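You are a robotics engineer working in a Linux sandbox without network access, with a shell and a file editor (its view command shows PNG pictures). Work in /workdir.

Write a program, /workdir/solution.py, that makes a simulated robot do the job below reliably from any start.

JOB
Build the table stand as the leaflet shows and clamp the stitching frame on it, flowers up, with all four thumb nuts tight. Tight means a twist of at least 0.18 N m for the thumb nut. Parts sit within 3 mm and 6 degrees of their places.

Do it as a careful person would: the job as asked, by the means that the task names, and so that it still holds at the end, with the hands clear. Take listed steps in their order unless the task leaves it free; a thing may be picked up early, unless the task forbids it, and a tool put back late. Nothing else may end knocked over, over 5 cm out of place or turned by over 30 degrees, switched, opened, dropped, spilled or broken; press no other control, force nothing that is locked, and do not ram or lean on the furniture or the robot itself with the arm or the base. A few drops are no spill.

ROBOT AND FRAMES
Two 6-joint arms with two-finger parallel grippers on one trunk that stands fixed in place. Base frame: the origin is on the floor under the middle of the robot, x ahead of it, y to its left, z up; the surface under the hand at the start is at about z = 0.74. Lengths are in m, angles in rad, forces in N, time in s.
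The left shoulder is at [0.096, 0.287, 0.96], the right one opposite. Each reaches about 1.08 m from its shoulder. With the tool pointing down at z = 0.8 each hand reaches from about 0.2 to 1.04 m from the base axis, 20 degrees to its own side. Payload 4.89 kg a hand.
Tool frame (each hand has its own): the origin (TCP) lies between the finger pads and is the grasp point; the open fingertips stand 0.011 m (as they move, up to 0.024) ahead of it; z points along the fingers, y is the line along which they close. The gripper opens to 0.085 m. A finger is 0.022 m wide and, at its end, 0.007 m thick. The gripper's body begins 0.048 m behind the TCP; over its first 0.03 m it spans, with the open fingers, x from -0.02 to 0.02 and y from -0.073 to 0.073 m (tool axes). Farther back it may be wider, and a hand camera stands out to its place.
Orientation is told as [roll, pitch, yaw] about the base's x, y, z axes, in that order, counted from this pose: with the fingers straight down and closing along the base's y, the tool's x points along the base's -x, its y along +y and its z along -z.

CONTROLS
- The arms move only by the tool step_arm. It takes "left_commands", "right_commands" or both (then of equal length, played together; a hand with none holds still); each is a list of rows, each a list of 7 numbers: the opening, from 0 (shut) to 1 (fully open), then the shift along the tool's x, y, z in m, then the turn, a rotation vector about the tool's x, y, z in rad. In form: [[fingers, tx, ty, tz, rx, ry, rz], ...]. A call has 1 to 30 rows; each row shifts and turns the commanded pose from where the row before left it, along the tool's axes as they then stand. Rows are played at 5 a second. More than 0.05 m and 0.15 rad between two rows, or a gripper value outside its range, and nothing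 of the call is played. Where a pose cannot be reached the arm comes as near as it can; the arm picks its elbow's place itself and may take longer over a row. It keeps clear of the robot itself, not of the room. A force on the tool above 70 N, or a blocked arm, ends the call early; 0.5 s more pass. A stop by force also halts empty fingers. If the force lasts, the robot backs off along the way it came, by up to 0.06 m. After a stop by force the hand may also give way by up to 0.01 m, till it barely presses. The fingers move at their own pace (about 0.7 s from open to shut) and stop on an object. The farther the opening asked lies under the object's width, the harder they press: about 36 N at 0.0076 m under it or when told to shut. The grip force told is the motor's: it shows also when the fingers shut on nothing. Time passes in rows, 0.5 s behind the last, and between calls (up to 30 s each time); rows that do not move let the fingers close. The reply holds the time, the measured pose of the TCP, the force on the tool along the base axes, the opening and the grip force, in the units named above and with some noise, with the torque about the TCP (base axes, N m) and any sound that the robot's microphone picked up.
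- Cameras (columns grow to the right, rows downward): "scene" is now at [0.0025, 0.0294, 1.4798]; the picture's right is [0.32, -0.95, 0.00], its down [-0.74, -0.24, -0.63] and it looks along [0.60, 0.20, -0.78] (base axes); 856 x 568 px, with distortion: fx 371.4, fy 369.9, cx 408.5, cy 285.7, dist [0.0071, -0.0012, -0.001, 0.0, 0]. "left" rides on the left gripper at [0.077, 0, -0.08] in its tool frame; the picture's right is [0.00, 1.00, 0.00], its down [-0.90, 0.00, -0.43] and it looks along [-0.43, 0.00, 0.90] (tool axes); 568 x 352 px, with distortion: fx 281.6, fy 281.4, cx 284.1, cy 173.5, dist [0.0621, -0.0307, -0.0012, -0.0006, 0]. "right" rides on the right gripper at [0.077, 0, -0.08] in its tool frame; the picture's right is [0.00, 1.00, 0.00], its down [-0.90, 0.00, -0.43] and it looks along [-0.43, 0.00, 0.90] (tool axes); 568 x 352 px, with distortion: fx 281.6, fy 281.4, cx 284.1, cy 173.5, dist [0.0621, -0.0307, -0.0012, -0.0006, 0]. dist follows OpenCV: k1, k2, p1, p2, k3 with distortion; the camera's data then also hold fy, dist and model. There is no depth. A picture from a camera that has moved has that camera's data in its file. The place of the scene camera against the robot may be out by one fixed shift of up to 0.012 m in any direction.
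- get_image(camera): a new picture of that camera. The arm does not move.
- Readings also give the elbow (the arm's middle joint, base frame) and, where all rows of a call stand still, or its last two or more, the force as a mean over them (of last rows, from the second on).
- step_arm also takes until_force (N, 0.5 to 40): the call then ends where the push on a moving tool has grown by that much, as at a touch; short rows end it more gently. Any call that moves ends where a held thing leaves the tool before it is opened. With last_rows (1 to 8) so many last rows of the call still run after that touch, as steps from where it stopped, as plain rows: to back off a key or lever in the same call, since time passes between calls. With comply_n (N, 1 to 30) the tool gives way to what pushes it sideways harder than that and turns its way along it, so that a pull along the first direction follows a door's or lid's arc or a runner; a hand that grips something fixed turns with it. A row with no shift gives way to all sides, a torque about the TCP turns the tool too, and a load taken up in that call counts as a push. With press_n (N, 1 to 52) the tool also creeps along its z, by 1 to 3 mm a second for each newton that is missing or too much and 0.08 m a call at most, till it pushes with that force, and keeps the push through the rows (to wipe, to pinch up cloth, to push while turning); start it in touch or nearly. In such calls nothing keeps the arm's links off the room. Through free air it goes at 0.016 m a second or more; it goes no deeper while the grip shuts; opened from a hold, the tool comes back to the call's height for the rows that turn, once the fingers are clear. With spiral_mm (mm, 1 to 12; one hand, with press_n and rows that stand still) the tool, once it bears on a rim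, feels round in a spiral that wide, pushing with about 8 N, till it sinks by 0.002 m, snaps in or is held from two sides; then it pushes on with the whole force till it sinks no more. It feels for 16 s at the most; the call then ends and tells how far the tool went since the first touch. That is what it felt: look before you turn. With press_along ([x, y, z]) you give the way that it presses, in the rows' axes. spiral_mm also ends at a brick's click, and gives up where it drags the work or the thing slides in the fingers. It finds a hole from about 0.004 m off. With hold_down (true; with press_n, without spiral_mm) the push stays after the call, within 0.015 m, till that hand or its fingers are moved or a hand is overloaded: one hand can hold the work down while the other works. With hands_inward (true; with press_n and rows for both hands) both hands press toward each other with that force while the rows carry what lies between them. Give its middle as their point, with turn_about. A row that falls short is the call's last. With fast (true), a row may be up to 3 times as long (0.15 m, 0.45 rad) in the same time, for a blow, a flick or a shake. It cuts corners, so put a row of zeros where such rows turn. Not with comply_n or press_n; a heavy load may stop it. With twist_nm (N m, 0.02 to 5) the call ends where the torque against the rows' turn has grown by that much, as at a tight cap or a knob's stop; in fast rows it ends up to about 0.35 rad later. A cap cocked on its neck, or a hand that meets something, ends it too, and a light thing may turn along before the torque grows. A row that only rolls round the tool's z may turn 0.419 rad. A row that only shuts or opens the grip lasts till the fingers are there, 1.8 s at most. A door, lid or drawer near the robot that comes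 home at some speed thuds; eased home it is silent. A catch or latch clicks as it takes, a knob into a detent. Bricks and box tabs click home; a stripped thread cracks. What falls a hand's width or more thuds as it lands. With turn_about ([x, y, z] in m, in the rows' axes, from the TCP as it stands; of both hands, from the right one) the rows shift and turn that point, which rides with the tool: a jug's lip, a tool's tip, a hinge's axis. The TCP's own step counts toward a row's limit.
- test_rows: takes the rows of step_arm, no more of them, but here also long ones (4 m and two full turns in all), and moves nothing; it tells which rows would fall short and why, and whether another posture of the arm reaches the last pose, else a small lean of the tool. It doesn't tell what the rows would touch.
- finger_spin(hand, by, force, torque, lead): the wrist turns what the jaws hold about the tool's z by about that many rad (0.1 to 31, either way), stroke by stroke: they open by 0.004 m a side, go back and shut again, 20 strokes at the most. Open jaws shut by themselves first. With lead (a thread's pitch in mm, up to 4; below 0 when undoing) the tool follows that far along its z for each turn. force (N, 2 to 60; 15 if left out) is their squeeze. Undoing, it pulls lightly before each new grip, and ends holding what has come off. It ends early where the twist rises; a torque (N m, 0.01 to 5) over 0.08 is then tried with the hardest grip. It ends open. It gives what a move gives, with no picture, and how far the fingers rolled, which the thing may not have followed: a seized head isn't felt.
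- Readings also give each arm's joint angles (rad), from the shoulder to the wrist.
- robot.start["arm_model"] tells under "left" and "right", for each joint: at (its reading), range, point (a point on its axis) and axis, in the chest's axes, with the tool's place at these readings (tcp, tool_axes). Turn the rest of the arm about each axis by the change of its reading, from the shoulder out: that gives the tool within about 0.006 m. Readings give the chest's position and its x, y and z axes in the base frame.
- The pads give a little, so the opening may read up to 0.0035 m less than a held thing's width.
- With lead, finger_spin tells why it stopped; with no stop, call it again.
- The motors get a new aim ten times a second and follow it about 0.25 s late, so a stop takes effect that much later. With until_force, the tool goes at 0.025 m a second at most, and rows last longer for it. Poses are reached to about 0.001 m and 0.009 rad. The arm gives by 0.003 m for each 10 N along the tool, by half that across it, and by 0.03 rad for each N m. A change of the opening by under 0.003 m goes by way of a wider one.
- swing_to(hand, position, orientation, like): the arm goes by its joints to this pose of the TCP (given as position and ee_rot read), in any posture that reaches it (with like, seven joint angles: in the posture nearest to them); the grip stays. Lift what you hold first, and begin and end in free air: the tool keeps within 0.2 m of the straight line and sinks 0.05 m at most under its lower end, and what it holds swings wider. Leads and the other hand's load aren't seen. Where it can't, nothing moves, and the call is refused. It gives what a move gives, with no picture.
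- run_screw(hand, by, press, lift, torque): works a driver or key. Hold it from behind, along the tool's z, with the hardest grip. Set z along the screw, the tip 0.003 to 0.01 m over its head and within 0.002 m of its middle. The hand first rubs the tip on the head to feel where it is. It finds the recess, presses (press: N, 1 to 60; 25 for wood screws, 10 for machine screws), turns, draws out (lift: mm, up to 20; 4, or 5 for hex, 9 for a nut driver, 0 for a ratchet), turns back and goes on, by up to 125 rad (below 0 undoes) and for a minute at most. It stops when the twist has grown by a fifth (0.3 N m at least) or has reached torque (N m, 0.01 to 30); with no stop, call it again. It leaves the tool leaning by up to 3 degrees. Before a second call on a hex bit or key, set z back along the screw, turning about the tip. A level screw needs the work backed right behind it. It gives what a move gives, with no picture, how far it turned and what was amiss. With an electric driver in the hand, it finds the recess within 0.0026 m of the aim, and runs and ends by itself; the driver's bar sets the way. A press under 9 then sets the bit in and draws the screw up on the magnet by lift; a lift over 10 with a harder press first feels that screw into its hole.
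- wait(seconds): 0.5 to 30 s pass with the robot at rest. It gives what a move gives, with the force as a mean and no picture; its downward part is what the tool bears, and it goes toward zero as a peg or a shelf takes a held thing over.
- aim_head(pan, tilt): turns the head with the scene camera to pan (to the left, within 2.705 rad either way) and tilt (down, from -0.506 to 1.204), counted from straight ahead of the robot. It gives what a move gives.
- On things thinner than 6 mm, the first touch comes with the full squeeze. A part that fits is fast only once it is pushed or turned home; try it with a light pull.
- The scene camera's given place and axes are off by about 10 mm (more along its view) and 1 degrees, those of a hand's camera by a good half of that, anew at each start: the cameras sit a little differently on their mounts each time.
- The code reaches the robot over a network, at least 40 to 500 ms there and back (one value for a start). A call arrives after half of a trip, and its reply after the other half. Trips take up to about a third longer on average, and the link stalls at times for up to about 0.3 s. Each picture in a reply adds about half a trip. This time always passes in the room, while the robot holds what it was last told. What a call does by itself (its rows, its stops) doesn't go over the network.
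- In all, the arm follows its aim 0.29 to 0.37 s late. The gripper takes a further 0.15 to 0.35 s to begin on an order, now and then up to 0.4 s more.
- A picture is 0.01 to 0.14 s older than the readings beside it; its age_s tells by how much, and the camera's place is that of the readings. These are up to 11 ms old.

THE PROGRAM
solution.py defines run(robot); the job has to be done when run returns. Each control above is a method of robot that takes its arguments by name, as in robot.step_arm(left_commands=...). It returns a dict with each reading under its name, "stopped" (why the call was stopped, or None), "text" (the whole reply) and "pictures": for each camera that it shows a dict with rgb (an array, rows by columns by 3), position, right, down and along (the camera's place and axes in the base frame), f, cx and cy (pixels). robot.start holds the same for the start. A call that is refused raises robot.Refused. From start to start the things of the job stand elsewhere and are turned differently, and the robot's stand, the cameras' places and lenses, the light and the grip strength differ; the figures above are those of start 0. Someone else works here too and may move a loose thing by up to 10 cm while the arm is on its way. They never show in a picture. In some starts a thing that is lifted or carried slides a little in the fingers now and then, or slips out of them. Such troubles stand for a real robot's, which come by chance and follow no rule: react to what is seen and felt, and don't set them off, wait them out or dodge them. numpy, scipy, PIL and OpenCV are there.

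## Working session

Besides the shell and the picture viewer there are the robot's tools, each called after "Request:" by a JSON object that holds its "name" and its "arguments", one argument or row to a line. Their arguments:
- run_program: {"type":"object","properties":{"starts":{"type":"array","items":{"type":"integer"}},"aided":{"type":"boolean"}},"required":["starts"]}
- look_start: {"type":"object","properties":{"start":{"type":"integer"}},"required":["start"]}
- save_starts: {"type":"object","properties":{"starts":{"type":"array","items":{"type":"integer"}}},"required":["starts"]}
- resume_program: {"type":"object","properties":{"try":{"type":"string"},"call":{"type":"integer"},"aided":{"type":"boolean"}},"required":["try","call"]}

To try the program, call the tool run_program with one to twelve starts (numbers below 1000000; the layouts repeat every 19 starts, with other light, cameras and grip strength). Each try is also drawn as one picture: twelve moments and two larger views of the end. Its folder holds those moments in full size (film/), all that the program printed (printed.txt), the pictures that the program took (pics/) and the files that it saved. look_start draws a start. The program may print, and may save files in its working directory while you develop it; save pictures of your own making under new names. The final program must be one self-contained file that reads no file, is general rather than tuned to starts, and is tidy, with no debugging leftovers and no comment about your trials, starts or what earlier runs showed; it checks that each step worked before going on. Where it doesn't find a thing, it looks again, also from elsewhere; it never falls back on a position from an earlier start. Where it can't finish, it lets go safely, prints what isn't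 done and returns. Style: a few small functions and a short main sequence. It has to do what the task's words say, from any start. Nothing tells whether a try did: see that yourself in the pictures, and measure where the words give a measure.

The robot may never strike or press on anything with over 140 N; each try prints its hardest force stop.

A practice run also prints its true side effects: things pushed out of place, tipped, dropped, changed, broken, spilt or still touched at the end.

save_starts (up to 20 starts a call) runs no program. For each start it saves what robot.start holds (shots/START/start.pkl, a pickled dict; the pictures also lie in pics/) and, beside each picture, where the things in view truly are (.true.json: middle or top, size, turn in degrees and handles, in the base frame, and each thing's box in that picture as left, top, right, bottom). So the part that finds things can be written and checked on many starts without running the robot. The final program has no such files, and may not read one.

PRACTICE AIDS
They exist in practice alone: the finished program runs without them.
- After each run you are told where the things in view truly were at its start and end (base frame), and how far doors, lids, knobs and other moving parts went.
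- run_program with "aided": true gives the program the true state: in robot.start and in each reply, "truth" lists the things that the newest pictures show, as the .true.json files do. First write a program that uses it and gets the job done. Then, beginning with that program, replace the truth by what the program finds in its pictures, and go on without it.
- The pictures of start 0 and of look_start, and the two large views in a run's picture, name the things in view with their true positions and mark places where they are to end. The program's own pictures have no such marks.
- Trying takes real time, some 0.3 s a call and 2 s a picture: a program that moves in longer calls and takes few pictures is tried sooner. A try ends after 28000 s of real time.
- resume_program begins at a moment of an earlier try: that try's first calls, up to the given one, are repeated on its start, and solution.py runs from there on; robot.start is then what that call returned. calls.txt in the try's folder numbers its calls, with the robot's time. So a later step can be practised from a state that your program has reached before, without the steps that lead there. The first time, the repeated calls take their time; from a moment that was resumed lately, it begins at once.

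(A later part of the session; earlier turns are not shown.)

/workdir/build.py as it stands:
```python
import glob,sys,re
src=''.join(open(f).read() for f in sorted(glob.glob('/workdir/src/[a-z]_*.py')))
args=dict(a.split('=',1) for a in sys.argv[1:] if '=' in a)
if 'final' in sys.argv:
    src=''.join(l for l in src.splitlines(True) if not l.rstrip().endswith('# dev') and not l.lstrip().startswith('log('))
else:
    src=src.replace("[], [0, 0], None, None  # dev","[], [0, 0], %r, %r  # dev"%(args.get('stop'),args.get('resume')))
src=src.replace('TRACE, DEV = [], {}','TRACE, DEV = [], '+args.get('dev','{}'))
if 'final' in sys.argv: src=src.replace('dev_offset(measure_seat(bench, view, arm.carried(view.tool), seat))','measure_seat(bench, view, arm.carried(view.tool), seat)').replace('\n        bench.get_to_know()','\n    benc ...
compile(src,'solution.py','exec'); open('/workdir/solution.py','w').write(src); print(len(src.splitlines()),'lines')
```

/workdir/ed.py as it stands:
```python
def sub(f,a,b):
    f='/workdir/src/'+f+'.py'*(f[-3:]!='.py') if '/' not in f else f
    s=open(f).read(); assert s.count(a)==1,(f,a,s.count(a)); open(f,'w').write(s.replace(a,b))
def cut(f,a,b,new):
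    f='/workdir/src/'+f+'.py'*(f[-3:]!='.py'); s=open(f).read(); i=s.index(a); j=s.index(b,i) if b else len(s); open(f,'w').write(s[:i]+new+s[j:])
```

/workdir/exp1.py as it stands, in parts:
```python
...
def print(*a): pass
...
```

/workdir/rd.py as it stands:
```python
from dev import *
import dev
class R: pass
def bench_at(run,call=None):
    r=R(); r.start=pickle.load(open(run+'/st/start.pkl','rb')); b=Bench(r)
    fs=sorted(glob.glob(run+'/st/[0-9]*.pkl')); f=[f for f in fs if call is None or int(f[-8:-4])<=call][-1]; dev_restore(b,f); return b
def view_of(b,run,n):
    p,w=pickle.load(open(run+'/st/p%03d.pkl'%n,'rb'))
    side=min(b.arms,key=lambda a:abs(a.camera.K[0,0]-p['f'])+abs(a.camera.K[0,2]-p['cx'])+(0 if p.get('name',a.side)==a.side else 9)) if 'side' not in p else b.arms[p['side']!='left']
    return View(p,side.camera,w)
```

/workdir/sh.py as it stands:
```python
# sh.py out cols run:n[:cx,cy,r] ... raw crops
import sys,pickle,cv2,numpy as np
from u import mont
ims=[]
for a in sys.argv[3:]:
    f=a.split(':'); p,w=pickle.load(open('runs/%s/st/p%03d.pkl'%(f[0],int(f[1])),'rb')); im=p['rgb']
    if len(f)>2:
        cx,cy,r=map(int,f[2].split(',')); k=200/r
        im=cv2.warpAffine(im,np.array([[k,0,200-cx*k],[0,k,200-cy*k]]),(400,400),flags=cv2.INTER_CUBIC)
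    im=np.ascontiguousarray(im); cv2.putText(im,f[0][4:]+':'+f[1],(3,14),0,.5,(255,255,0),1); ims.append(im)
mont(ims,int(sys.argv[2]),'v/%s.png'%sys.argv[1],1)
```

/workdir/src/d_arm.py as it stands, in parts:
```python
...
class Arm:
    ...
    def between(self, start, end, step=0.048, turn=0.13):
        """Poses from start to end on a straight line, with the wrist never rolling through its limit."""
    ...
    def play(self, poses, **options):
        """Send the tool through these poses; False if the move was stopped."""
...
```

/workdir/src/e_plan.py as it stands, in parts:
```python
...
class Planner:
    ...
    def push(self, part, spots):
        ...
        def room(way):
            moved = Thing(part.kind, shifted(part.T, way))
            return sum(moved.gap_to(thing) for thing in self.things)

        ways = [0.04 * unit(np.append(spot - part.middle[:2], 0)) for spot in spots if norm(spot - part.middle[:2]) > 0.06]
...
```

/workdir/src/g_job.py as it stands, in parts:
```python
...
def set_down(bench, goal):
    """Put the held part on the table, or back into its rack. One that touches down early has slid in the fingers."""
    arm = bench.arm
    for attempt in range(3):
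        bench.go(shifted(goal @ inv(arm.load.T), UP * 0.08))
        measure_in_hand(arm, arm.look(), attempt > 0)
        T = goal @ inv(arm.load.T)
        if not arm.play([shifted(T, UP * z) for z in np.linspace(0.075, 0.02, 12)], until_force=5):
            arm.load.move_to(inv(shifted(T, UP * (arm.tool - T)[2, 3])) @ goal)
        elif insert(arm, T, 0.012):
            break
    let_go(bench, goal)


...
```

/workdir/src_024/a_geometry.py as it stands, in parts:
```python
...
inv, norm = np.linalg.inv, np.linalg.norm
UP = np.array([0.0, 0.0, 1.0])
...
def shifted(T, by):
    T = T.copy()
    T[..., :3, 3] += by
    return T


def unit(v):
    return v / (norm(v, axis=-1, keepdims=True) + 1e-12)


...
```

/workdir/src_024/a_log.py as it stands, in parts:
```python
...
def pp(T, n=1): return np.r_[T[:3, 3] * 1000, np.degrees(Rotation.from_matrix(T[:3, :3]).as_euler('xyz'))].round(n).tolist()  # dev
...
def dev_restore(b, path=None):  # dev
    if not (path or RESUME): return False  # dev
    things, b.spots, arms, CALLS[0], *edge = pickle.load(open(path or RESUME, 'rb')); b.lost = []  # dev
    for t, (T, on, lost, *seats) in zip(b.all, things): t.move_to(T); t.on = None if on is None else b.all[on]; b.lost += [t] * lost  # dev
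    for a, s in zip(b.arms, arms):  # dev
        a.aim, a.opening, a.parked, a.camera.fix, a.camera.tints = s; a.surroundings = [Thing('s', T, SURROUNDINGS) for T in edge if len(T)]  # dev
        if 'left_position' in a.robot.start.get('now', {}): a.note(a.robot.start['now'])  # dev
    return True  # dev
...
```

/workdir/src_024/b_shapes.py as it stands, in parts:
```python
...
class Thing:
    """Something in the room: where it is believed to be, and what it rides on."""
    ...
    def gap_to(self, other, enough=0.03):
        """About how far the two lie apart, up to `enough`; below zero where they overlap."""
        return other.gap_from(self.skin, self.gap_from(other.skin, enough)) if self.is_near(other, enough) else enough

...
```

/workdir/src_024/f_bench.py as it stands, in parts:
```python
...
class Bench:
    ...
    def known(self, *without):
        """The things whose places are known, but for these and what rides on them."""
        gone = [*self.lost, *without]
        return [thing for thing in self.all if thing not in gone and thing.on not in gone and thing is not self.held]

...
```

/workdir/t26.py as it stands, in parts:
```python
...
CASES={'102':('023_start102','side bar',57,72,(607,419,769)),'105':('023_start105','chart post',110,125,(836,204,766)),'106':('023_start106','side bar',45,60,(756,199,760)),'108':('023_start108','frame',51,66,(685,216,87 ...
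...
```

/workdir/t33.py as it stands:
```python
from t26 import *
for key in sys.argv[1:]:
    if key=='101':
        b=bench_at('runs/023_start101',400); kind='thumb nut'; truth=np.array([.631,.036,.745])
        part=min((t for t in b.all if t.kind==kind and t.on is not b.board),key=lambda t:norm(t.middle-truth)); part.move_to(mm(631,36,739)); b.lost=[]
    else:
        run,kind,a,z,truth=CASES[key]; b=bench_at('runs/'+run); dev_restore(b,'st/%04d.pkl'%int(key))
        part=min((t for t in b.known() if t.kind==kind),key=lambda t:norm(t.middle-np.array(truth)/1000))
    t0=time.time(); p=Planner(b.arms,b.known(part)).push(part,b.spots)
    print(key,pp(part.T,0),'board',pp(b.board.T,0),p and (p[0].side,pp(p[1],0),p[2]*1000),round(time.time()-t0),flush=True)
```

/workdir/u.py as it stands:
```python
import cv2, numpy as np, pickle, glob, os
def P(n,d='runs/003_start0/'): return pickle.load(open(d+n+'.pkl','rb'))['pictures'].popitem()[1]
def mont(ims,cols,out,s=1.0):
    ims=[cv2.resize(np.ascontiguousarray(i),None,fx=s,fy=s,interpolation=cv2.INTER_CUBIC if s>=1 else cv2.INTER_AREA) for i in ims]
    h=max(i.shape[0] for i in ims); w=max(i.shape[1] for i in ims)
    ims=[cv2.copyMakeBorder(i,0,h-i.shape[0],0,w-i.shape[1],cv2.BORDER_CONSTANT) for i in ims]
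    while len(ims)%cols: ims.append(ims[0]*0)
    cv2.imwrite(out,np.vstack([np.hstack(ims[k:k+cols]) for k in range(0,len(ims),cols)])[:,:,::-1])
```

```bash
cd /workdir && cat > t34.py <<'E'
from t26 import *
key='106'
run,kind,a,z,truth=CASES[key]; b=bench_at('runs/'+run); dev_restore(b,'st/%04d.pkl'%int(key))
part=min((t for t in b.known() if t.kind==kind),key=lambda t:norm(t.middle-np.array(truth)/1000))
things=b.known(part)
print([(t.kind,pp(t.T,0)[:3],round(1000*part.gap_to(t,.2))) for t in things if part.gap_to(t,.2)<.15])
ways = [0.04 * unit(np.append(spot - part.middle[:2], 0)) for spot in b.spots if norm(spot - part.middle[:2]) > 0.06]
def room(way):
    moved = Thing(part.kind, shifted(part.T, way)); return sum(moved.gap_to(thing) for thing in things)
for w in sorted(ways,key=room,reverse=True): print(w*1000,round(room(w)*1000))
E
export OMP_NUM_THREADS=1 OPENBLAS_NUM_THREADS=1; python t34.py; python sh.py a 2 023_start106:45 023_start106:46 023_start106:47 023_start106:48
```

```text
[('board', [586.0, 203.0, 739.0], 0), ('leaflet', [831.0, 117.0, 739.0], 0), ('leg rack', [597.0, -102.0, 739.0], 98), ('leg', [700.0, 105.0, 746.0], 26), ('leg', [701.0, 299.0, 746.0], 17), ('post rack', [682.0, -100.0, 739.0], 53), ('chart post', [682.0, -34.0, 744.0], 106), ('dish', [545.0, 91.0, 755.0], 116), ('pincushion', [640.0, 91.0, 748.0], 69)]
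[ 30.71 -25.63   0.  ] 632
[ 19.85 -34.73   0.  ] 632
[ 17.89 -35.78   0.  ] 632
[ 17.73 -35.86   0.  ] 632
[ 23.64 -32.27   0.  ] 631
[ 31.69 -24.41   0.  ] 631
[ 26.11 -30.31   0.  ] 631
[  9.09 -38.95   0.  ] 628
[14.21 37.39  0.  ] 626
[  7.39 -39.31   0.  ] 626
[15.22 36.99  0.  ] 626
[ 7.95 39.2   0.  ] 625
[17.63 35.91  0.  ] 625
[19.68 34.82  0.  ] 624
[22.29 33.21  0.  ] 624
[26.5  29.96  0.  ] 622
[ 7.01 39.38  0.  ] 622
[ 6.58 39.46  0.  ] 621
[ 1.02 39.99  0.  ] 619
[ 0.65 39.99  0.  ] 618
[  1.72 -39.96   0.  ] 616
[  1.34 -39.98   0.  ] 616
[  0.87 -39.99   0.  ] 615
[-2.93 39.89  0.  ] 614
[-6.47 39.47  0.  ] 609
[-8.11 39.17  0.  ] 606
[-11.63  38.27   0.  ] 602
[-11.65  38.27   0.  ] 602
[-11.72  38.24   0.  ] 602
[-17.33  36.05   0.  ] 599
[-17.89  35.78   0.  ] 598
[-19.02  35.19   0.  ] 597
[-23.8   32.15   0.  ] 593
[-28.65 -27.91   0.  ] 592
[-28.29 -28.28   0.  ] 592
[-28.19 -28.38   0.  ] 592
[-25.09 -31.15   0.  ] 591
[-25.4  30.9   0. ] 591
[-31.38 -24.81   0.  ] 591
[-22.42 -33.13   0.  ] 591
[-31.59 -24.53   0.  ] 591
[-31.76 -24.32   0.  ] 590
[-20.12 -34.57   0.  ] 590
[-28.26  28.31   0.  ] 589
[-16.99 -36.21   0.  ] 589
[-34.44 -20.35   0.  ] 587
[-35.19 -19.02   0.  ] 586
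[-38.15 -12.01   0.  ] 580
[-38.09  12.22   0.  ] 580
[-39.66   5.18   0.  ] 579
[-39.82   3.78   0.  ] 579
[-39.63  -5.46   0.  ] 579
```

View /workdir/v/a.png

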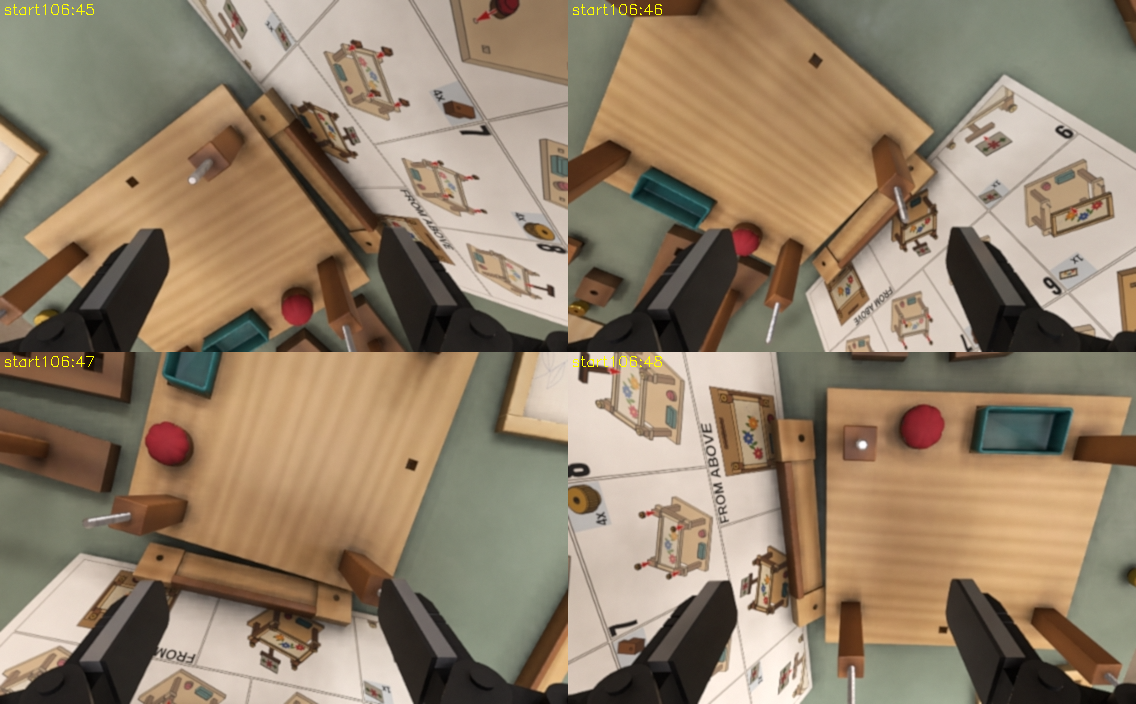

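```bash
cd /workdir && python - <<'E'
from ed import *
sub('e_plan','''            return sum(moved.gap_to(thing) for thing in self.things)
''','''            return sum(min(gap := moved.gap_to(thing), 10 * gap) for thing in self.things)
''')
E
export OMP_NUM_THREADS=1 OPENBLAS_NUM_THREADS=1; python t33.py 106 2>&1 | cut -c1-400
python build.py "dev={'cap':3300, 305:{'drop':{'toe clamp':[.3,-1,.9]}}, 317:{'drop':{'thumb nut':[.3,-1,-1,.8]}}, 303:{'drop':{'leg':[.3],'chart post':[.3]}}, 304:{'nudge':['side bar','toe clamp'],'drop':{'thumb nut':[.95]}}, 307:{'drop':{'side bar':[.3,.5],'toe clamp':[.8]}}, 311:{'drop':{'dish':[.4],'frame':[.3]}}, 309:{'drop':{'leg':[.15,-1,.6],'toe clamp':[1]}}, 312:{'drop':{'side bar':[.8,-1,.7],'thumb nut':[.5]}}, 315:{'drop':{'chart post':[.8]},'nudge':['thumb nut']}, 314:{'drop':{'pincushion':[.4],'toe clamp':[.5,.7]}}, 306:{'drop':{'frame':[.7],'side bar':[.2]}}, 301:{'drop':{'leg':[.4,.4],'thumb nut':[.9]}}}" && cat t18.py | head -60
```

```text
106 [764.0, 201.0, 753.0, 0.0, -45.0, 3.0] board [586.0, 203.0, 739.0, 0.0, 0.0, -0.0] None 51
1728 lines
# smoke test: kinematic mock robot, pictures replayed at random (scores forced)
from t5 import *
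import dev
dev.LOG.append(open('v/mock.txt','w')); dev.dev_save=lambda *a:0; dev.dev_fit=lambda *a:0; dev.dev_view=lambda *a:0; dev.dev_restore=lambda b:True
i=int(sys.argv[1]); b=fresh(i); o,s=load(i); rng=np.random.default_rng(0)
class Mock:
    Refused=KeyError; n=0
    def __init__(m): m.T={a.side:a.tool.copy() for a in b.arms}; m.w={'left':.085,'right':.085}
    def rep(m,stopped=None):
        r={'stopped':stopped,'time_s':0,'text':''}
        for a in b.arms:
            T=m.T[a.side]; r.update({a.side+'_position':T[:3,3]+a.bias,a.side+'_ee_rot':Rotation.from_matrix((T@inv(DOWN))[:3,:3]).as_euler('xyz'),a.side+'_force':[0,0,rng.choice([0,6.])],a.side+'_ft_torque':[0,0,0.],a.side+'_gripper_width':m.w[a.side]})
        return r
    def step_arm(m,**k):
        side='left' if 'left_commands' in k else 'right'
        for r in k[side+'_commands']:
            assert norm(r[1:4])<.05 and norm(r[4:])<.15 and 0<=r[0]<=1,r
            m.T[side]=m.T[side]@pose(r[1:4],r[4:]); m.w[side]=max(r[0]*.085,0 if r[0] else G[0])
        return m.rep()
    def wait(m,**k): return m.rep()
    def finger_spin(m,hand,**k): m.n+=1; m.w[hand]=.038; return m.rep('torque asked for' if m.n%3==0 else None)
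    def get_image(m,camera):
        p=dict(next(p for t,side,p,_ in o if side==camera)); C=m.T[camera]@MOUNT
        p.update(position=C[:3,3],right=C[:3,0],down=C[:3,1],along=C[:3,2]); return {'pictures':{camera:p}}
m=Mock(); G=[0]
for a in b.arms: a.robot=m
g0=dev.grip
def g(part,move): G[0]=move.width; g0(part,move)
dev.grip=g
l0=dev.likeness; dev.likeness=lambda *a:(l0(*a),.1 if rng.random()<float(sys.argv[2]) else .8)[1]
f0=dev.fit
def f(t,*a,**k): T=t.T; f0(t,*a,**k); t.move_to(T); return t
dev.fit=f
dev.DEV['retorque']=1
left=[kind for kind,places in STEPS for _ in places]; t0=time.time()
try: build(b,left); left=inspect(b)
except Setback as e: print('stop',e)
withdraw(b); print(left,time.time()-t0)
```

```bash
cd /workdir && export OMP_NUM_THREADS=1 OPENBLAS_NUM_THREADS=1; sed -i "s/^dev.DEV\['retorque'\]=1/dev.dev_truth=lambda b:0; dev.DEV['nudge']=['leg','toe clamp']; dev.twist=lambda *a:True; dev.Bench.look_again=lambda s:[s.found(t,t.T) for t in s.lost[:]]/" t18.py; (timeout 500 python t18.py 1 0 > v/a.txt 2>&1 &); timeout 500 python t18.py 13 0.03 2>&1 | tail; cat v/a.txt | tail; grep -a "SETBACK\|nudge\|detour\|aside" v/mock.txt | cut -c1-160 | head -30
```

```text
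[] 105.47320914268494
  File "/workdir/src/d_arm.py", line 76, in play
    self.call('step_arm', **{f'{self.side}_commands': rows}, **options)
    ~~~~~~~~~^^^^^^^^^^^^^^^^^^^^^^^^^^^^^^^^^^^^^^^^^^^^^^^^^^^^^^^^^^
  File "/workdir/src/d_arm.py", line 30, in call
    self.note(getattr(self.robot, control)(**arguments))
              ~~~~~~~~~~~~~~~~~~~~~~~~~~~~^^^^^^^^^^^^^
  File "/workdir/t18.py", line 17, in step_arm
    assert norm(r[1:4])<.05 and norm(r[4:])<.15 and 0<=r[0]<=1,r
           ^^^^^^^^^^^^^^^^^^^^^^^^^^^^^^^^^^^^^^^^^^^^^^^^^^^
AssertionError: [0.0, -0.0040957, -0.0, 0.0028678, 0.0, 0.3610889, -0.0]
nudge left [754.8, 4.5, 743.5, 0.0, 0.0, -88.8] [780.4, 24.0, 857.8, 180.0, 0.0, 27.8] [-35.38 -18.66   0.  ]
SETBACK dev nudge
nudge left [499.2, 33.7, 738.5, 0.0, 0.0, -151.2] [479.3, 66.8, 769.4, 180.0, 0.0, 106.3] [ 11.26 -38.38   0.  ]
SETBACK dev nudge
SETBACK the toe clamp does not go in
```

```bash
cd /workdir && export OMP_NUM_THREADS=1 OPENBLAS_NUM_THREADS=1; python - <<'E'
from ed import *
sub('g_job','''arm.play([shifted(T, UP * z) for z in np.linspace(0.075, 0.02, 12)], until_force=5)''','''arm.play(arm.between(arm.aim, shifted(T, UP * 0.02), 0.005), until_force=5)''')
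E
(timeout 500 python t18.py 18 0.05 > v/a.txt 2>&1 &); timeout 500 python t18.py 1 0 2>&1 | tail; cat v/a.txt | tail
python build.py "dev={'cap':3300, 305:{'drop':{'toe clamp':[.3,-1,.9]}}, 317:{'drop':{'thumb nut':[.3,-1,-1,.8]}}, 303:{'drop':{'leg':[.3],'chart post':[.3]}}, 304:{'nudge':['side bar','toe clamp'],'drop':{'thumb nut':[.95]}}, 307:{'drop':{'side bar':[.3,.5],'toe clamp':[.8]}}, 311:{'drop':{'dish':[.4],'frame':[.3]}}, 309:{'drop':{'leg':[.15,-1,.6],'toe clamp':[1]}}, 312:{'drop':{'side bar':[.8,-1,.7],'thumb nut':[.5]}}, 315:{'drop':{'chart post':[.8]},'nudge':['thumb nut']}, 314:{'drop':{'pincushion':[.4],'toe clamp':[.5,.7]}}, 306:{'drop':{'frame':[.7],'side bar':[.2]}}, 301:{'drop':{'leg':[.4,.4],'thumb nut':[.9]}}}"
```

```text
[] 106.97566604614258
1728 lines
```

Request:
{"name": "run_program", "arguments": {
  "starts": [305,317,303,304,307,311,309,312,315,314,306,301],
  "aided": true
}}

```text
start 305: the program ran to its end; ended at 1491 s after 592 calls; force stops 0; side effects: none; picture: runs/026_start305/film.png
truly, at the start (base frame, m): stand board middle [0.583, 0.162, 0.751], turned -91.0 degrees; stand leg middle [0.66, -0.053, 0.819], turned -94.0 degrees; toe clamp middle [0.578, -0.106, 0.75], turned -126.0 degrees; stand leg middle [0.656, -0.12, 0.819], turned -94.0 degrees; toe clamp middle [0.405, 0.004, 0.75], turned 1.0 degrees; stand leg middle [0.652, -0.185, 0.819], turned -94.0 degrees; toe clamp middle [0.49, -0.121, 0.75], turned 114.0 degrees; stand leg middle [0.647, -0.252, 0.819], turned -94.0 degrees; toe clamp middle [0.46, -0.253, 0.75], turned 126.0 degrees; side bar middle [0.639, 0.475, 0.75], turned -1.0 degrees; side bar middle [0.82, 0.429, 0.75], turned 35.0 degrees; stitching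 frame middle [0.496, 0.475, 0.747], turned -89.0 degrees; needle dish middle [0.554, -0.312, 0.752], turned -164.0 degrees; pincushion middle [0.553, -0.128, 0.763], turned 162.0 degrees; chart post middle [0.731, -0.085, 0.823], turned -90.0 degrees; stitch chart card middle [0.729, -0.22, 0.78], turned -90.0 degrees
truly, at the end (base frame, m): stand board middle [0.583, 0.162, 0.751], turned -91.0 degrees; stand leg middle [0.484, 0.048, 0.821], turned 89.0 degrees; toe clamp middle [0.667, 0.047, 0.879], turned -98.0 degrees; stand leg middle [0.517, 0.284, 0.836], turned 92.0 degrees; toe clamp middle [0.405, 0.008, 0.75], turned 1.0 degrees; stand leg middle [0.703, 0.328, 0.813], turned 177.0 degrees; toe clamp middle [0.661, 0.264, 0.884], turned -94.0 degrees; toe clamp middle [0.763, 0.436, 0.752], turned 119.0 degrees; side bar middle [0.618, 0.312, 0.867], turned 103.0 degrees; side bar middle [0.58, 0.041, 0.862], turned -91.0 degrees; stitching frame middle [0.601, 0.175, 0.881], turned -100.0 degrees; needle dish middle [0.471, 0.203, 0.768], turned -91.0 degrees; pincushion middle [0.47, 0.109, 0.771], turned -66.0 degrees; chart post middle [0.731, -0.085, 0.823], turned -90.0 degrees; stitch chart card middle [0.729, -0.22, 0.78], turned -90.0 degrees; thumb nut middle [0.391, 0.154, 0.748], turned -113.0 degrees
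solution.py:1190: UserWarning: Gimbal lock detected. Setting third angle to zero since it is not possible to uniquely determine all angles.
  found = mosaic.search(model, outline, self.rests(kind, dropped), others, len(lost), enough)
stopped: the stand is not found
not done: toe clamp, toe clamp, toe clamp, thumb nut, thumb nut, thumb nut, thumb nut, chart post, card

start 317: the program ran to its end; ended at 1479 s after 441 calls; force stops 0; side effects: none; picture: runs/026_start317/film.png
truly, at the start (base frame, m): stand board middle [0.687, 0.217, 0.751], turned -91.0 degrees; stand leg middle [0.755, 0.006, 0.819], turned -89.0 degrees; toe clamp middle [0.56, 0.027, 0.75], turned 33.0 degrees; stand leg middle [0.756, -0.061, 0.819], turned -89.0 degrees; toe clamp middle [0.684, 0.041, 0.75], turned -90.0 degrees; stand leg middle [0.758, -0.127, 0.819], turned -89.0 degrees; toe clamp middle [0.582, -0.095, 0.75], turned 89.0 degrees; stand leg middle [0.759, -0.194, 0.819], turned -89.0 degrees; toe clamp middle [0.499, 0.035, 0.75], turned -151.0 degrees; side bar middle [0.729, 0.51, 0.75], turned 1.0 degrees; side bar middle [0.911, 0.543, 0.75], turned -108.0 degrees; stitching frame middle [0.593, 0.517, 0.747], turned -90.0 degrees; needle dish middle [0.669, -0.047, 0.752], turned -106.0 degrees; pincushion middle [0.976, -0.064, 0.762], turned -90.0 degrees; chart post middle [0.833, -0.021, 0.823], turned -90.0 degrees; stitch chart card middle [0.832, -0.156, 0.78], turned -90.0 degrees
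truly, at the end (base frame, m): stand board middle [0.687, 0.217, 0.751], turned -91.0 degrees; stand leg middle [0.782, 0.1, 0.821], turned 178.0 degrees; toe clamp middle [0.6, 0.103, 0.878], turned 89.0 degrees; toe clamp middle [0.603, 0.332, 0.878], turned 90.0 degrees; stand leg middle [0.592, 0.333, 0.821], turned -91.0 degrees; toe clamp middle [0.772, 0.1, 0.878], turned -91.0 degrees; stand leg middle [0.588, 0.103, 0.821], turned -1.0 degrees; toe clamp middle [0.775, 0.33, 0.878], turned -91.0 degrees; side bar middle [0.686, 0.097, 0.862], turned -91.0 degrees; side bar middle [0.69, 0.336, 0.862], turned 90.0 degrees; stitching frame middle [0.688, 0.216, 0.871], turned -91.0 degrees; needle dish middle [0.576, 0.259, 0.768], turned -91.0 degrees; pincushion middle [0.575, 0.164, 0.771], turned 51.0 degrees; chart post middle [0.833, -0.021, 0.823], turned -90.0 degrees; stitch chart card middle [0.832, -0.156, 0.78], turned -90.0 degrees; thumb nut middle [0.786, 0.33, 0.896], turned -56.0 degrees
stopped: the thumb nut is not in the grip
not done: thumb nut, thumb nut, chart post, card

start 303: the program ran to its end; ended at 2361 s after 694 calls; force stops 0; side effects: none; picture: runs/026_start303/film.png
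truly, at the start (base frame, m): stand board middle [0.537, 0.147, 0.751], turned -92.0 degrees; stand leg middle [0.609, -0.067, 0.819], turned -93.0 degrees; toe clamp middle [0.421, -0.063, 0.75], turned 96.0 degrees; stand leg middle [0.605, -0.134, 0.819], turned -93.0 degrees; toe clamp middle [0.437, -0.116, 0.75], turned -88.0 degrees; stand leg middle [0.601, -0.2, 0.819], turned -93.0 degrees; toe clamp middle [0.395, -0.206, 0.75], turned -33.0 degrees; stand leg middle [0.597, -0.267, 0.819], turned -93.0 degrees; toe clamp middle [0.409, -0.295, 0.75], turned -80.0 degrees; side bar middle [0.62, 0.499, 0.75], turned -7.0 degrees; side bar middle [0.744, 0.445, 0.75], turned -1.0 degrees; stitching frame middle [0.464, 0.484, 0.747], turned -95.0 degrees; needle dish middle [0.511, -0.099, 0.752], turned -91.0 degrees; pincushion middle [0.502, -0.163, 0.76], turned -3.0 degrees; chart post middle [0.709, -0.105, 0.823], turned -98.0 degrees; stitch chart card middle [0.687, -0.238, 0.78], turned -98.0 degrees
truly, at the end (base frame, m): stand board middle [0.537, 0.146, 0.751], turned -92.0 degrees; toe clamp middle [0.455, 0.263, 0.878], turned 87.0 degrees; toe clamp middle [0.627, 0.258, 0.878], turned -91.0 degrees; stand leg middle [0.436, 0.035, 0.821], turned 177.0 degrees; toe clamp middle [0.619, 0.028, 0.878], turned -92.0 degrees; stand leg middle [0.444, 0.265, 0.821], turned 86.0 degrees; toe clamp middle [0.447, 0.034, 0.878], turned 88.0 degrees; side bar middle [0.533, 0.026, 0.862], turned -92.0 degrees; side bar middle [0.541, 0.266, 0.862], turned 88.0 degrees; stitching frame middle [0.537, 0.146, 0.871], turned -92.0 degrees; needle dish middle [0.426, 0.189, 0.768], turned 88.0 degrees; pincushion middle [0.423, 0.095, 0.771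], turned 69.0 degrees; chart post middle [0.684, 0.073, 0.78], turned -79.0 degrees; stitch chart card middle [0.687, -0.238, 0.78], turned -98.0 degrees; thumb nut middle [0.638, 0.258, 0.896], turned 32.0 degrees; thumb nut middle [0.63, 0.028, 0.896], turned -41.0 degrees
stopped: no chart post can be taken
not done: chart post, card

start 304: the program ran to its end; ended at 1960 s after 660 calls; force stops 0; side effects: none; picture: runs/026_start304/film.png
truly, at the start (base frame, m): stand board middle [0.631, 0.26, 0.751], turned -90.0 degrees; stand leg middle [0.7, 0.043, 0.819], turned -93.0 degrees; toe clamp middle [0.435, 0.227, 0.75], turned 1.0 degrees; stand leg middle [0.696, -0.024, 0.819], turned -93.0 degrees; toe clamp middle [0.457, 0.011, 0.75], turned 134.0 degrees; stand leg middle [0.692, -0.09, 0.819], turned -93.0 degrees; toe clamp middle [0.611, 0.064, 0.75], turned 176.0 degrees; stand leg middle [0.689, -0.157, 0.819], turned -93.0 degrees; toe clamp middle [0.443, -0.068, 0.75], turned -149.0 degrees; side bar middle [0.717, 0.621, 0.75], turned 44.0 degrees; side bar middle [0.839, 0.361, 0.75], turned 7.0 degrees; stitching frame middle [0.518, 0.57, 0.747], turned -87.0 degrees; needle dish middle [0.53, -0.08, 0.752], turned 158.0 degrees; pincushion middle [0.834, 0.148, 0.762], turned 87.0 degrees; chart post middle [0.781, 0.015, 0.823], turned -90.0 degrees; stitch chart card middle [0.779, -0.12, 0.78], turned -90.0 degrees
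truly, at the end (base frame, m): stand board middle [0.631, 0.26, 0.751], turned -90.0 degrees; stand leg middle [0.534, 0.145, 0.821], turned 89.0 degrees; toe clamp middle [0.546, 0.145, 0.878], turned 90.0 degrees; toe clamp middle [0.717, 0.146, 0.878], turned -91.0 degrees; toe clamp middle [0.545, 0.374, 0.878], turned 88.0 degrees; stand leg middle [0.534, 0.375, 0.821], turned 90.0 degrees; toe clamp middle [0.717, 0.375, 0.878], turned -89.0 degrees; side bar middle [0.631, 0.379, 0.862], turned 90.0 degrees; side bar middle [0.631, 0.14, 0.862], turned -90.0 degrees; stitching frame middle [0.631, 0.259, 0.871], turned -90.0 degrees; needle dish middle [0.519, 0.3, 0.768], turned -90.0 degrees; pincushion middle [0.519, 0.205, 0.771], turned -20.0 degrees; chart post middle [0.781, 0.015, 0.823], turned -90.0 degrees; stitch chart card middle [0.779, -0.12, 0.78], turned -90.0 degrees; thumb nut middle [0.728, 0.375, 0.896], turned -120.0 degrees; thumb nut middle [0.727, 0.145, 0.896], turned 122.0 degrees
solution.py:1190: UserWarning: Gimbal lock detected. Setting third angle to zero since it is not possible to uniquely determine all angles.
  found = mosaic.search(model, outline, self.rests(kind, dropped), others, len(lost), enough)
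stopped: no thumb nut can be taken
not done: thumb nut, chart post, card

start 307: the program ran to its end; ended at 1896 s after 565 calls; force stops 0; side effects: none; picture: runs/026_start307/film.png
truly, at the start (base frame, m): stand board middle [0.68, 0.306, 0.751], turned -93.0 degrees; stand leg middle [0.703, 0.083, 0.819], turned -89.0 degrees; toe clamp middle [0.518, 0.106, 0.75], turned -95.0 degrees; stand leg middle [0.705, 0.016, 0.819], turned -89.0 degrees; toe clamp middle [0.564, -0.03, 0.75], turned -147.0 degrees; stand leg middle [0.707, -0.05, 0.819], turned -89.0 degrees; toe clamp middle [0.489, 0.167, 0.75], turned 30.0 degrees; stand leg middle [0.709, -0.117, 0.819], turned -89.0 degrees; toe clamp middle [0.627, -0.106, 0.75], turned -103.0 degrees; side bar middle [0.666, 0.619, 0.75], turned 176.0 degrees; side bar middle [0.902, 0.582, 0.75], turned 123.0 degrees; stitching frame middle [0.532, 0.621, 0.747], turned -96.0 degrees; needle dish middle [0.618, 0.069, 0.752], turned -81.0 degrees; pincushion middle [0.629, -0.03, 0.769], turned 101.0 degrees; chart post middle [0.808, 0.054, 0.823], turned -88.0 degrees; stitch chart card middle [0.811, -0.081, 0.78], turned -88.0 degrees
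truly, at the end (base frame, m): stand board middle [0.679, 0.306, 0.751], turned -93.0 degrees; stand leg middle [0.769, 0.186, 0.821], turned 175.0 degrees; toe clamp middle [0.587, 0.196, 0.878], turned 87.0 degrees; stand leg middle [0.783, 0.415, 0.821], turned 175.0 degrees; toe clamp middle [0.759, 0.187, 0.878], turned -92.0 degrees; stand leg middle [0.576, 0.197, 0.821], turned 175.0 degrees; toe clamp middle [0.772, 0.415, 0.878], turned -94.0 degrees; stand leg middle [0.589, 0.426, 0.821], turned 85.0 degrees; toe clamp middle [0.6, 0.426, 0.878], turned 87.0 degrees; side bar middle [0.673, 0.186, 0.862], turned -93.0 degrees; side bar middle [0.686, 0.425, 0.862], turned 87.0 degrees; stitching frame middle [0.679, 0.305, 0.871], turned -93.0 degrees; needle dish middle [0.569, 0.352, 0.768], turned -93.0 degrees; pincushion middle [0.564, 0.257, 0.771], turned -87.0 degrees; chart post middle [0.801, 0.299, 0.825], turned 87.0 degrees; stitch chart card middle [0.8, 0.299, 0.924], turned -93.0 degrees
solution.py:1190: UserWarning: Gimbal lock detected. Setting third angle to zero since it is not possible to uniquely determine all angles.
  found = mosaic.search(model, outline, self.rests(kind, dropped), others, len(lost), enough)
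the stand is built and the frame is clamped

start 311: the program ran to its end; ended at 1947 s after 608 calls; force stops 0; side effects: none; picture: runs/026_start311/film.png
truly, at the start (base frame, m): stand board middle [0.618, 0.254, 0.751], turned 6.0 degrees; stand leg middle [0.657, 0.053, 0.819], turned -90.0 degrees; toe clamp middle [0.473, 0.014, 0.75], turned -95.0 degrees; stand leg middle [0.657, -0.014, 0.819], turned -90.0 degrees; toe clamp middle [0.408, 0.052, 0.75], turned -45.0 degrees; stand leg middle [0.657, -0.08, 0.819], turned -90.0 degrees; toe clamp middle [0.483, -0.043, 0.75], turned -60.0 degrees; stand leg middle [0.657, -0.147, 0.819], turned -90.0 degrees; toe clamp middle [0.529, -0.175, 0.75], turned 103.0 degrees; side bar middle [0.608, 0.578, 0.75], turned 171.0 degrees; side bar middle [0.727, 0.584, 0.75], turned 178.0 degrees; stitching frame middle [0.473, 0.58, 0.747], turned -87.0 degrees; needle dish middle [0.586, 0.007, 0.752], turned 92.0 degrees; pincushion middle [0.875, -0.019, 0.762], turned 0.0 degrees; chart post middle [0.741, 0.008, 0.823], turned -93.0 degrees; stitch chart card middle [0.732, -0.127, 0.78], turned -93.0 degrees
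truly, at the end (base frame, m): stand board middle [0.618, 0.254, 0.751], turned 6.0 degrees; stand leg middle [0.513, 0.147, 0.821], turned -176.0 degrees; toe clamp middle [0.724, 0.351, 0.878], turned 6.0 degrees; stand leg middle [0.494, 0.34, 0.821], turned 94.0 degrees; toe clamp middle [0.494, 0.329, 0.878], turned 6.0 degrees; stand leg middle [0.723, 0.362, 0.821], turned -176.0 degrees; toe clamp middle [0.74, 0.179, 0.878], turned -174.0 degrees; stand leg middle [0.742, 0.169, 0.821], turned -176.0 degrees; toe clamp middle [0.511, 0.157, 0.878], turned -174.0 degrees; side bar middle [0.499, 0.242, 0.862], turned -174.0 degrees; side bar middle [0.736, 0.266, 0.862], turned 6.0 degrees; stitching frame middle [0.618, 0.254, 0.871], turned 6.0 degrees; needle dish middle [0.589, 0.139, 0.768], turned -175.0 degrees; pincushion middle [0.683, 0.148, 0.771], turned -83.0 degrees; chart post middle [0.606, 0.376, 0.825], turned 6.0 degrees; stitch chart card middle [0.607, 0.374, 0.924], turned -174.0 degrees
not done: thumb nut

start 309: the program ran to its end; ended at 1439 s after 571 calls; force stops 0; side effects: none; picture: runs/026_start309/film.png
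truly, at the start (base frame, m): stand board middle [0.59, 0.226, 0.751], turned -90.0 degrees; stand leg middle [0.649, 0.017, 0.819], turned -89.0 degrees; toe clamp middle [0.476, 0.028, 0.75], turned -58.0 degrees; stand leg middle [0.65, -0.05, 0.819], turned -89.0 degrees; toe clamp middle [0.388, 0.088, 0.75], turned -22.0 degrees; stand leg middle [0.651, -0.116, 0.819], turned -89.0 degrees; toe clamp middle [0.518, -0.222, 0.75], turned -110.0 degrees; stand leg middle [0.652, -0.183, 0.819], turned -89.0 degrees; toe clamp middle [0.802, -0.033, 0.75], turned -146.0 degrees; side bar middle [0.62, 0.513, 0.75], turned -8.0 degrees; side bar middle [0.846, 0.533, 0.75], turned -73.0 degrees; stitching frame middle [0.484, 0.534, 0.747], turned -95.0 degrees; needle dish middle [0.574, -0.057, 0.752], turned -86.0 degrees; pincushion middle [0.419, -0.115, 0.762], turned 90.0 degrees; chart post middle [0.728, -0.043, 0.823], turned -88.0 degrees; stitch chart card middle [0.731, -0.178, 0.78], turned -88.0 degrees
truly, at the end (base frame, m): stand board middle [0.59, 0.226, 0.751], turned -90.0 degrees; stand leg middle [0.686, 0.341, 0.821], turned -89.0 degrees; toe clamp middle [0.476, 0.028, 0.75], turned -58.0 degrees; stand leg middle [0.65, -0.039, 0.82], turned -89.0 degrees; toe clamp middle [0.388, 0.088, 0.75], turned -22.0 degrees; stand leg middle [0.662, -0.077, 0.816], turned -83.0 degrees; toe clamp middle [0.518, -0.222, 0.75], turned -110.0 degrees; stand leg middle [0.687, 0.111, 0.821], turned 91.0 degrees; toe clamp middle [0.802, -0.033, 0.75], turned -146.0 degrees; side bar middle [0.62, 0.513, 0.75], turned -8.0 degrees; side bar middle [0.846, 0.533, 0.75], turned -73.0 degrees; stitching frame middle [0.484, 0.534, 0.747],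 turned -95.0 degrees; needle dish middle [0.478, 0.265, 0.768], turned 90.0 degrees; pincushion middle [0.478, 0.17, 0.771], turned -11.0 degrees; chart post middle [0.728, -0.043, 0.823], turned -88.0 degrees; stitch chart card middle [0.731, -0.178, 0.78], turned -88.0 degrees
stopped: no leg can be taken
not done: leg, leg, side bar, side bar, frame, toe clamp, toe clamp, toe clamp, toe clamp, thumb nut, thumb nut, thumb nut, thumb nut, chart post, card

start 312: the program ran to its end; ended at 2259 s after 705 calls; force stops 0; side effects: none; picture: runs/026_start312/film.png
truly, at the start (base frame, m): stand board middle [0.546, 0.116, 0.751], turned -92.0 degrees; stand leg middle [0.647, -0.111, 0.819], turned -90.0 degrees; toe clamp middle [0.552, -0.138, 0.75], turned -127.0 degrees; stand leg middle [0.647, -0.178, 0.819], turned -90.0 degrees; toe clamp middle [0.843, -0.222, 0.75], turned 174.0 degrees; stand leg middle [0.646, -0.244, 0.819], turned -90.0 degrees; toe clamp middle [0.573, -0.326, 0.75], turned -160.0 degrees; stand leg middle [0.646, -0.311, 0.819], turned -90.0 degrees; toe clamp middle [0.416, -0.359, 0.75], turned 46.0 degrees; side bar middle [0.647, 0.431, 0.75], turned -4.0 degrees; side bar middle [0.833, 0.453, 0.75], turned -90.0 degrees; stitching frame middle [0.505, 0.44, 0.747], turned -89.0 degrees; needle dish middle [0.809, 0.023, 0.752], turned 104.0 degrees; pincushion middle [0.807, -0.143, 0.762], turned 76.0 degrees; chart post middle [0.731, -0.135, 0.823], turned -90.0 degrees; stitch chart card middle [0.729, -0.27, 0.78], turned -90.0 degrees
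truly, at the end (base frame, m): stand board middle [0.546, 0.117, 0.751], turned -92.0 degrees; toe clamp middle [0.627, -0.004, 0.878], turned -93.0 degrees; stand leg middle [0.647, 0.228, 0.821], turned 178.0 degrees; toe clamp middle [0.464, 0.232, 0.88], turned 88.0 degrees; stand leg middle [0.444, 0.004, 0.821], turned -3.0 degrees; toe clamp middle [0.456, 0.003, 0.878], turned 89.0 degrees; stand leg middle [0.453, 0.235, 0.821], turned 87.0 degrees; toe clamp middle [0.636, 0.226, 0.88], turned -92.0 degrees; side bar middle [0.551, 0.235, 0.858], turned 87.0 degrees; side bar middle [0.541, -0.006, 0.862], turned -92.0 degrees; stitching frame middle [0.546, 0.112, 0.873], turned -92.0 degrees; needle dish middle [0.435, 0.161, 0.768], turned -92.0 degrees; pincushion middle [0.432, 0.067, 0.771], turned -33.0 degrees; chart post middle [0.668, 0.113, 0.825], turned 88.0 degrees; stitch chart card middle [0.668, 0.112, 0.924], turned 88.0 degrees; thumb nut middle [0.638, -0.006, 0.896], turned 73.0 degrees
solution.py:1693: UserWarning: Gimbal lock detected. Setting third angle to zero since it is not possible to uniquely determine all angles.
  keep_trying(lambda: step(bench, kind, place), lambda: recover(bench), 6)
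solution.py:1190: UserWarning: Gimbal lock detected. Setting third angle to zero since it is not possible to uniquely determine all angles.
  found = mosaic.search(model, outline, self.rests(kind, dropped), others, len(lost), enough)
the stand is built and the frame is clamped

start 315: the program ran to its end; ended at 1659 s after 480 calls; force stops 0; side effects: none; picture: runs/026_start315/film.png
truly, at the start (base frame, m): stand board middle [0.585, 0.202, 0.751], turned 0.0 degrees; stand leg middle [0.585, -0.003, 0.819], turned -84.0 degrees; toe clamp middle [0.404, 0.009, 0.75], turned 24.0 degrees; stand leg middle [0.593, -0.07, 0.819], turned -84.0 degrees; toe clamp middle [0.434, -0.201, 0.75], turned -51.0 degrees; stand leg middle [0.6, -0.136, 0.819], turned -84.0 degrees; toe clamp middle [0.459, -0.099, 0.75], turned 178.0 degrees; stand leg middle [0.608, -0.202, 0.819], turned -84.0 degrees; toe clamp middle [0.355, -0.113, 0.75], turned 0.0 degrees; side bar middle [0.57, 0.544, 0.75], turned -2.0 degrees; side bar middle [0.73, 0.563, 0.75], turned -96.0 degrees; stitching frame middle [0.434, 0.523, 0.747], turned -83.0 degrees; needle dish middle [0.512, -0.044, 0.752], turned -87.0 degrees; pincushion middle [0.807, -0.07, 0.762], turned 168.0 degrees; chart post middle [0.681, -0.035, 0.823], turned -90.0 degrees; stitch chart card middle [0.679, -0.17, 0.78], turned -90.0 degrees
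truly, at the end (base frame, m): stand board middle [0.585, 0.202, 0.751], turned 0.0 degrees; stand leg middle [0.47, 0.105, 0.821], turned 178.0 degrees; toe clamp middle [0.7, 0.287, 0.878], turned -1.0 degrees; stand leg middle [0.471, 0.299, 0.821], turned 88.0 degrees; toe clamp middle [0.47, 0.288, 0.878], turned 0.0 degrees; stand leg middle [0.701, 0.298, 0.821], turned 179.0 degrees; toe clamp middle [0.7, 0.115, 0.878], turned 180.0 degrees; stand leg middle [0.7, 0.104, 0.821], turned 179.0 degrees; toe clamp middle [0.469, 0.116, 0.878], turned 180.0 degrees; side bar middle [0.704, 0.201, 0.862], turned 0.0 degrees; side bar middle [0.465, 0.202, 0.862], turned 180.0 degrees; stitching frame middle [0.585, 0.201, 0.871], turned 0.0 degrees; needle dish middle [0.545, 0.09, 0.768], turned 180.0 degrees; pincushion middle [0.64, 0.089, 0.771], turned -78.0 degrees; chart post middle [0.586, 0.324, 0.825], turned 0.0 degrees; stitch chart card middle [0.585, 0.323, 0.924], turned 180.0 degrees
the stand is built and the frame is clamped

start 314: the program ran to its end; ended at 797 s after 263 calls; force stops 0; side effects: none; picture: runs/026_start314/film.png
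truly, at the start (base frame, m): stand board middle [0.675, 0.199, 0.751], turned -89.0 degrees; stand leg middle [0.696, 0.0, 0.819], turned -90.0 degrees; toe clamp middle [0.46, -0.209, 0.75], turned 21.0 degrees; stand leg middle [0.696, -0.067, 0.819], turned -90.0 degrees; toe clamp middle [0.545, -0.104, 0.75], turned 98.0 degrees; stand leg middle [0.696, -0.133, 0.819], turned -90.0 degrees; toe clamp middle [0.622, -0.081, 0.75], turned 88.0 degrees; stand leg middle [0.696, -0.2, 0.819], turned -90.0 degrees; toe clamp middle [0.464, 0.047, 0.75], turned 25.0 degrees; side bar middle [0.868, 0.3, 0.75], turned 179.0 degrees; side bar middle [0.753, 0.59, 0.75], turned -128.0 degrees; stitching frame middle [0.535, 0.532, 0.747], turned -100.0 degrees; needle dish middle [0.561, -0.009, 0.752], turned 19.0 degrees; pincushion middle [0.856, -0.076, 0.762], turned -120.0 degrees; chart post middle [0.782, -0.054, 0.823], turned -93.0 degrees; stitch chart card middle [0.773, -0.189, 0.78], turned -93.0 degrees
truly, at the end (base frame, m): stand board middle [0.675, 0.199, 0.751], turned -89.0 degrees; stand leg middle [0.696, 0.0, 0.819], turned -90.0 degrees; toe clamp middle [0.46, -0.209, 0.75], turned 21.0 degrees; stand leg middle [0.696, -0.067, 0.819], turned -90.0 degrees; toe clamp middle [0.545, -0.104, 0.75], turned 98.0 degrees; stand leg middle [0.696, -0.133, 0.819], turned -90.0 degrees; toe clamp middle [0.622, -0.081, 0.75], turned 88.0 degrees; stand leg middle [0.696, -0.2, 0.819], turned -90.0 degrees; toe clamp middle [0.464, 0.047, 0.75], turned 25.0 degrees; side bar middle [0.868, 0.3, 0.75], turned 179.0 degrees; side bar middle [0.753, 0.59, 0.75], turned -128.0 degrees; stitching frame middle [0.535, 0.532, 0.747], turned -100.0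 degrees; needle dish middle [0.562, 0.236, 0.768], turned 91.0 degrees; pincushion middle [0.739, -0.03, 0.774], turned -135.0 degrees; chart post middle [0.783, -0.054, 0.823], turned -93.0 degrees; stitch chart card middle [0.773, -0.189, 0.78], turned -93.0 degrees
stopped: no pincushion can be taken
not done: pincushion, leg, leg, leg, leg, side bar, side bar, frame, toe clamp, toe clamp, toe clamp, toe clamp, thumb nut, thumb nut, thumb nut, thumb nut, chart post, card

start 306: the program ran to its end; ended at 2026 s after 650 calls; force stops 0; side effects: none; picture: runs/026_start306/film.png
truly, at the start (base frame, m): stand board middle [0.579, 0.267, 0.751], turned -88.0 degrees; stand leg middle [0.599, 0.074, 0.819], turned -91.0 degrees; toe clamp middle [0.387, 0.07, 0.75], turned -11.0 degrees; stand leg middle [0.598, 0.007, 0.819], turned -91.0 degrees; toe clamp middle [0.351, 0.182, 0.75], turned -18.0 degrees; stand leg middle [0.597, -0.059, 0.819], turned -91.0 degrees; toe clamp middle [0.446, -0.057, 0.75], turned -38.0 degrees; stand leg middle [0.596, -0.126, 0.819], turned -91.0 degrees; toe clamp middle [0.441, -0.172, 0.75], turned -77.0 degrees; side bar middle [0.597, 0.577, 0.75], turned -6.0 degrees; side bar middle [0.742, 0.568, 0.75], turned -178.0 degrees; stitching frame middle [0.451, 0.579, 0.747], turned -90.0 degrees; needle dish middle [0.511, 0.054, 0.752], turned -68.0 degrees; pincushion middle [0.365, -0.17, 0.762], turned -13.0 degrees; chart post middle [0.705, 0.006, 0.823], turned -101.0 degrees; stitch chart card middle [0.678, -0.126, 0.78], turned -101.0 degrees
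truly, at the end (base frame, m): stand board middle [0.578, 0.267, 0.751], turned -88.0 degrees; stand leg middle [0.478, 0.379, 0.821], turned 90.0 degrees; toe clamp middle [0.489, 0.38, 0.878], turned 92.0 degrees; stand leg middle [0.485, 0.149, 0.821], turned -180.0 degrees; toe clamp middle [0.661, 0.385, 0.878], turned -89.0 degrees; stand leg middle [0.672, 0.385, 0.821], turned -180.0 degrees; toe clamp middle [0.495, 0.15, 0.878], turned 91.0 degrees; toe clamp middle [0.668, 0.154, 0.878], turned -89.0 degrees; side bar middle [0.575, 0.387, 0.862], turned 92.0 degrees; side bar middle [0.582, 0.147, 0.862], turned -88.0 degrees; stitching frame middle [0.578, 0.267, 0.871], turned -89.0 degrees; needle dish middle [0.466, 0.304, 0.768], turned -88.0 degrees; pincushion middle [0.468, 0.209, 0.771], turned -115.0 degrees; chart post middle [0.7, 0.271, 0.825], turned 91.0 degrees; stitch chart card middle [0.7, 0.271, 0.924], turned 91.0 degrees; thumb nut middle [0.478, 0.379, 0.896], turned 10.0 degrees
solution.py:1190: UserWarning: Gimbal lock detected. Setting third angle to zero since it is not possible to uniquely determine all angles.
  found = mosaic.search(model, outline, self.rests(kind, dropped), others, len(lost), enough)
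the stand is built and the frame is clamped

start 301: the program ran to its end; ended at 892 s after 292 calls; force stops 0; side effects: none; picture: runs/026_start301/film.png
truly, at the start (base frame, m): stand board middle [0.641, 0.209, 0.751], turned -175.0 degrees; stand leg middle [0.696, 0.002, 0.819], turned -90.0 degrees; toe clamp middle [0.853, -0.098, 0.75], turned -166.0 degrees; stand leg middle [0.696, -0.065, 0.819], turned -90.0 degrees; toe clamp middle [0.571, -0.242, 0.75], turned -116.0 degrees; stand leg middle [0.696, -0.131, 0.819], turned -90.0 degrees; toe clamp middle [0.482, 0.006, 0.75], turned 8.0 degrees; stand leg middle [0.696, -0.198, 0.819], turned -90.0 degrees; toe clamp middle [0.573, 0.01, 0.75], turned -97.0 degrees; side bar middle [0.668, 0.556, 0.75], turned 9.0 degrees; side bar middle [0.855, 0.509, 0.75], turned 134.0 degrees; stitching frame middle [0.519, 0.546, 0.747], turned -92.0 degrees; needle dish middle [0.501, -0.146, 0.752], turned 156.0 degrees; pincushion middle [0.601, -0.086, 0.769], turned 63.0 degrees; chart post middle [0.792, -0.034, 0.823], turned -91.0 degrees; stitch chart card middle [0.788, -0.169, 0.78], turned -91.0 degrees
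truly, at the end (base frame, m): stand board middle [0.641, 0.209, 0.751], turned -175.0 degrees; stand leg middle [0.696, 0.002, 0.819], turned -90.0 degrees; toe clamp middle [0.853, -0.098, 0.75], turned -166.0 degrees; stand leg middle [0.79, 0.058, 0.754], turned 33.0 degrees; toe clamp middle [0.571, -0.242, 0.75], turned -116.0 degrees; stand leg middle [0.696, -0.131, 0.819], turned -90.0 degrees; toe clamp middle [0.482, 0.006, 0.75], turned 8.0 degrees; stand leg middle [0.696, -0.198, 0.819], turned -90.0 degrees; toe clamp middle [0.573, 0.01, 0.75], turned -97.0 degrees; side bar middle [0.668, 0.556, 0.75], turned 9.0 degrees; side bar middle [0.855, 0.509, 0.75], turned 134.0 degrees; stitching frame middle [0.519, 0.546, 0.747], turned -92.0 degrees; needle dish middle [0.67, 0.325, 0.768], turned 5.0 degrees; pincushion middle [0.576, 0.316, 0.771], turned -10.0 degrees; chart post middle [0.792, -0.035, 0.823], turned -97.0 degrees; stitch chart card middle [0.788, -0.17, 0.78], turned -91.0 degrees
stopped: no leg can be taken
not done: leg, leg, leg, leg, side bar, side bar, frame, toe clamp, toe clamp, toe clamp, toe clamp, thumb nut, thumb nut, thumb nut, thumb nut, chart post, card
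```

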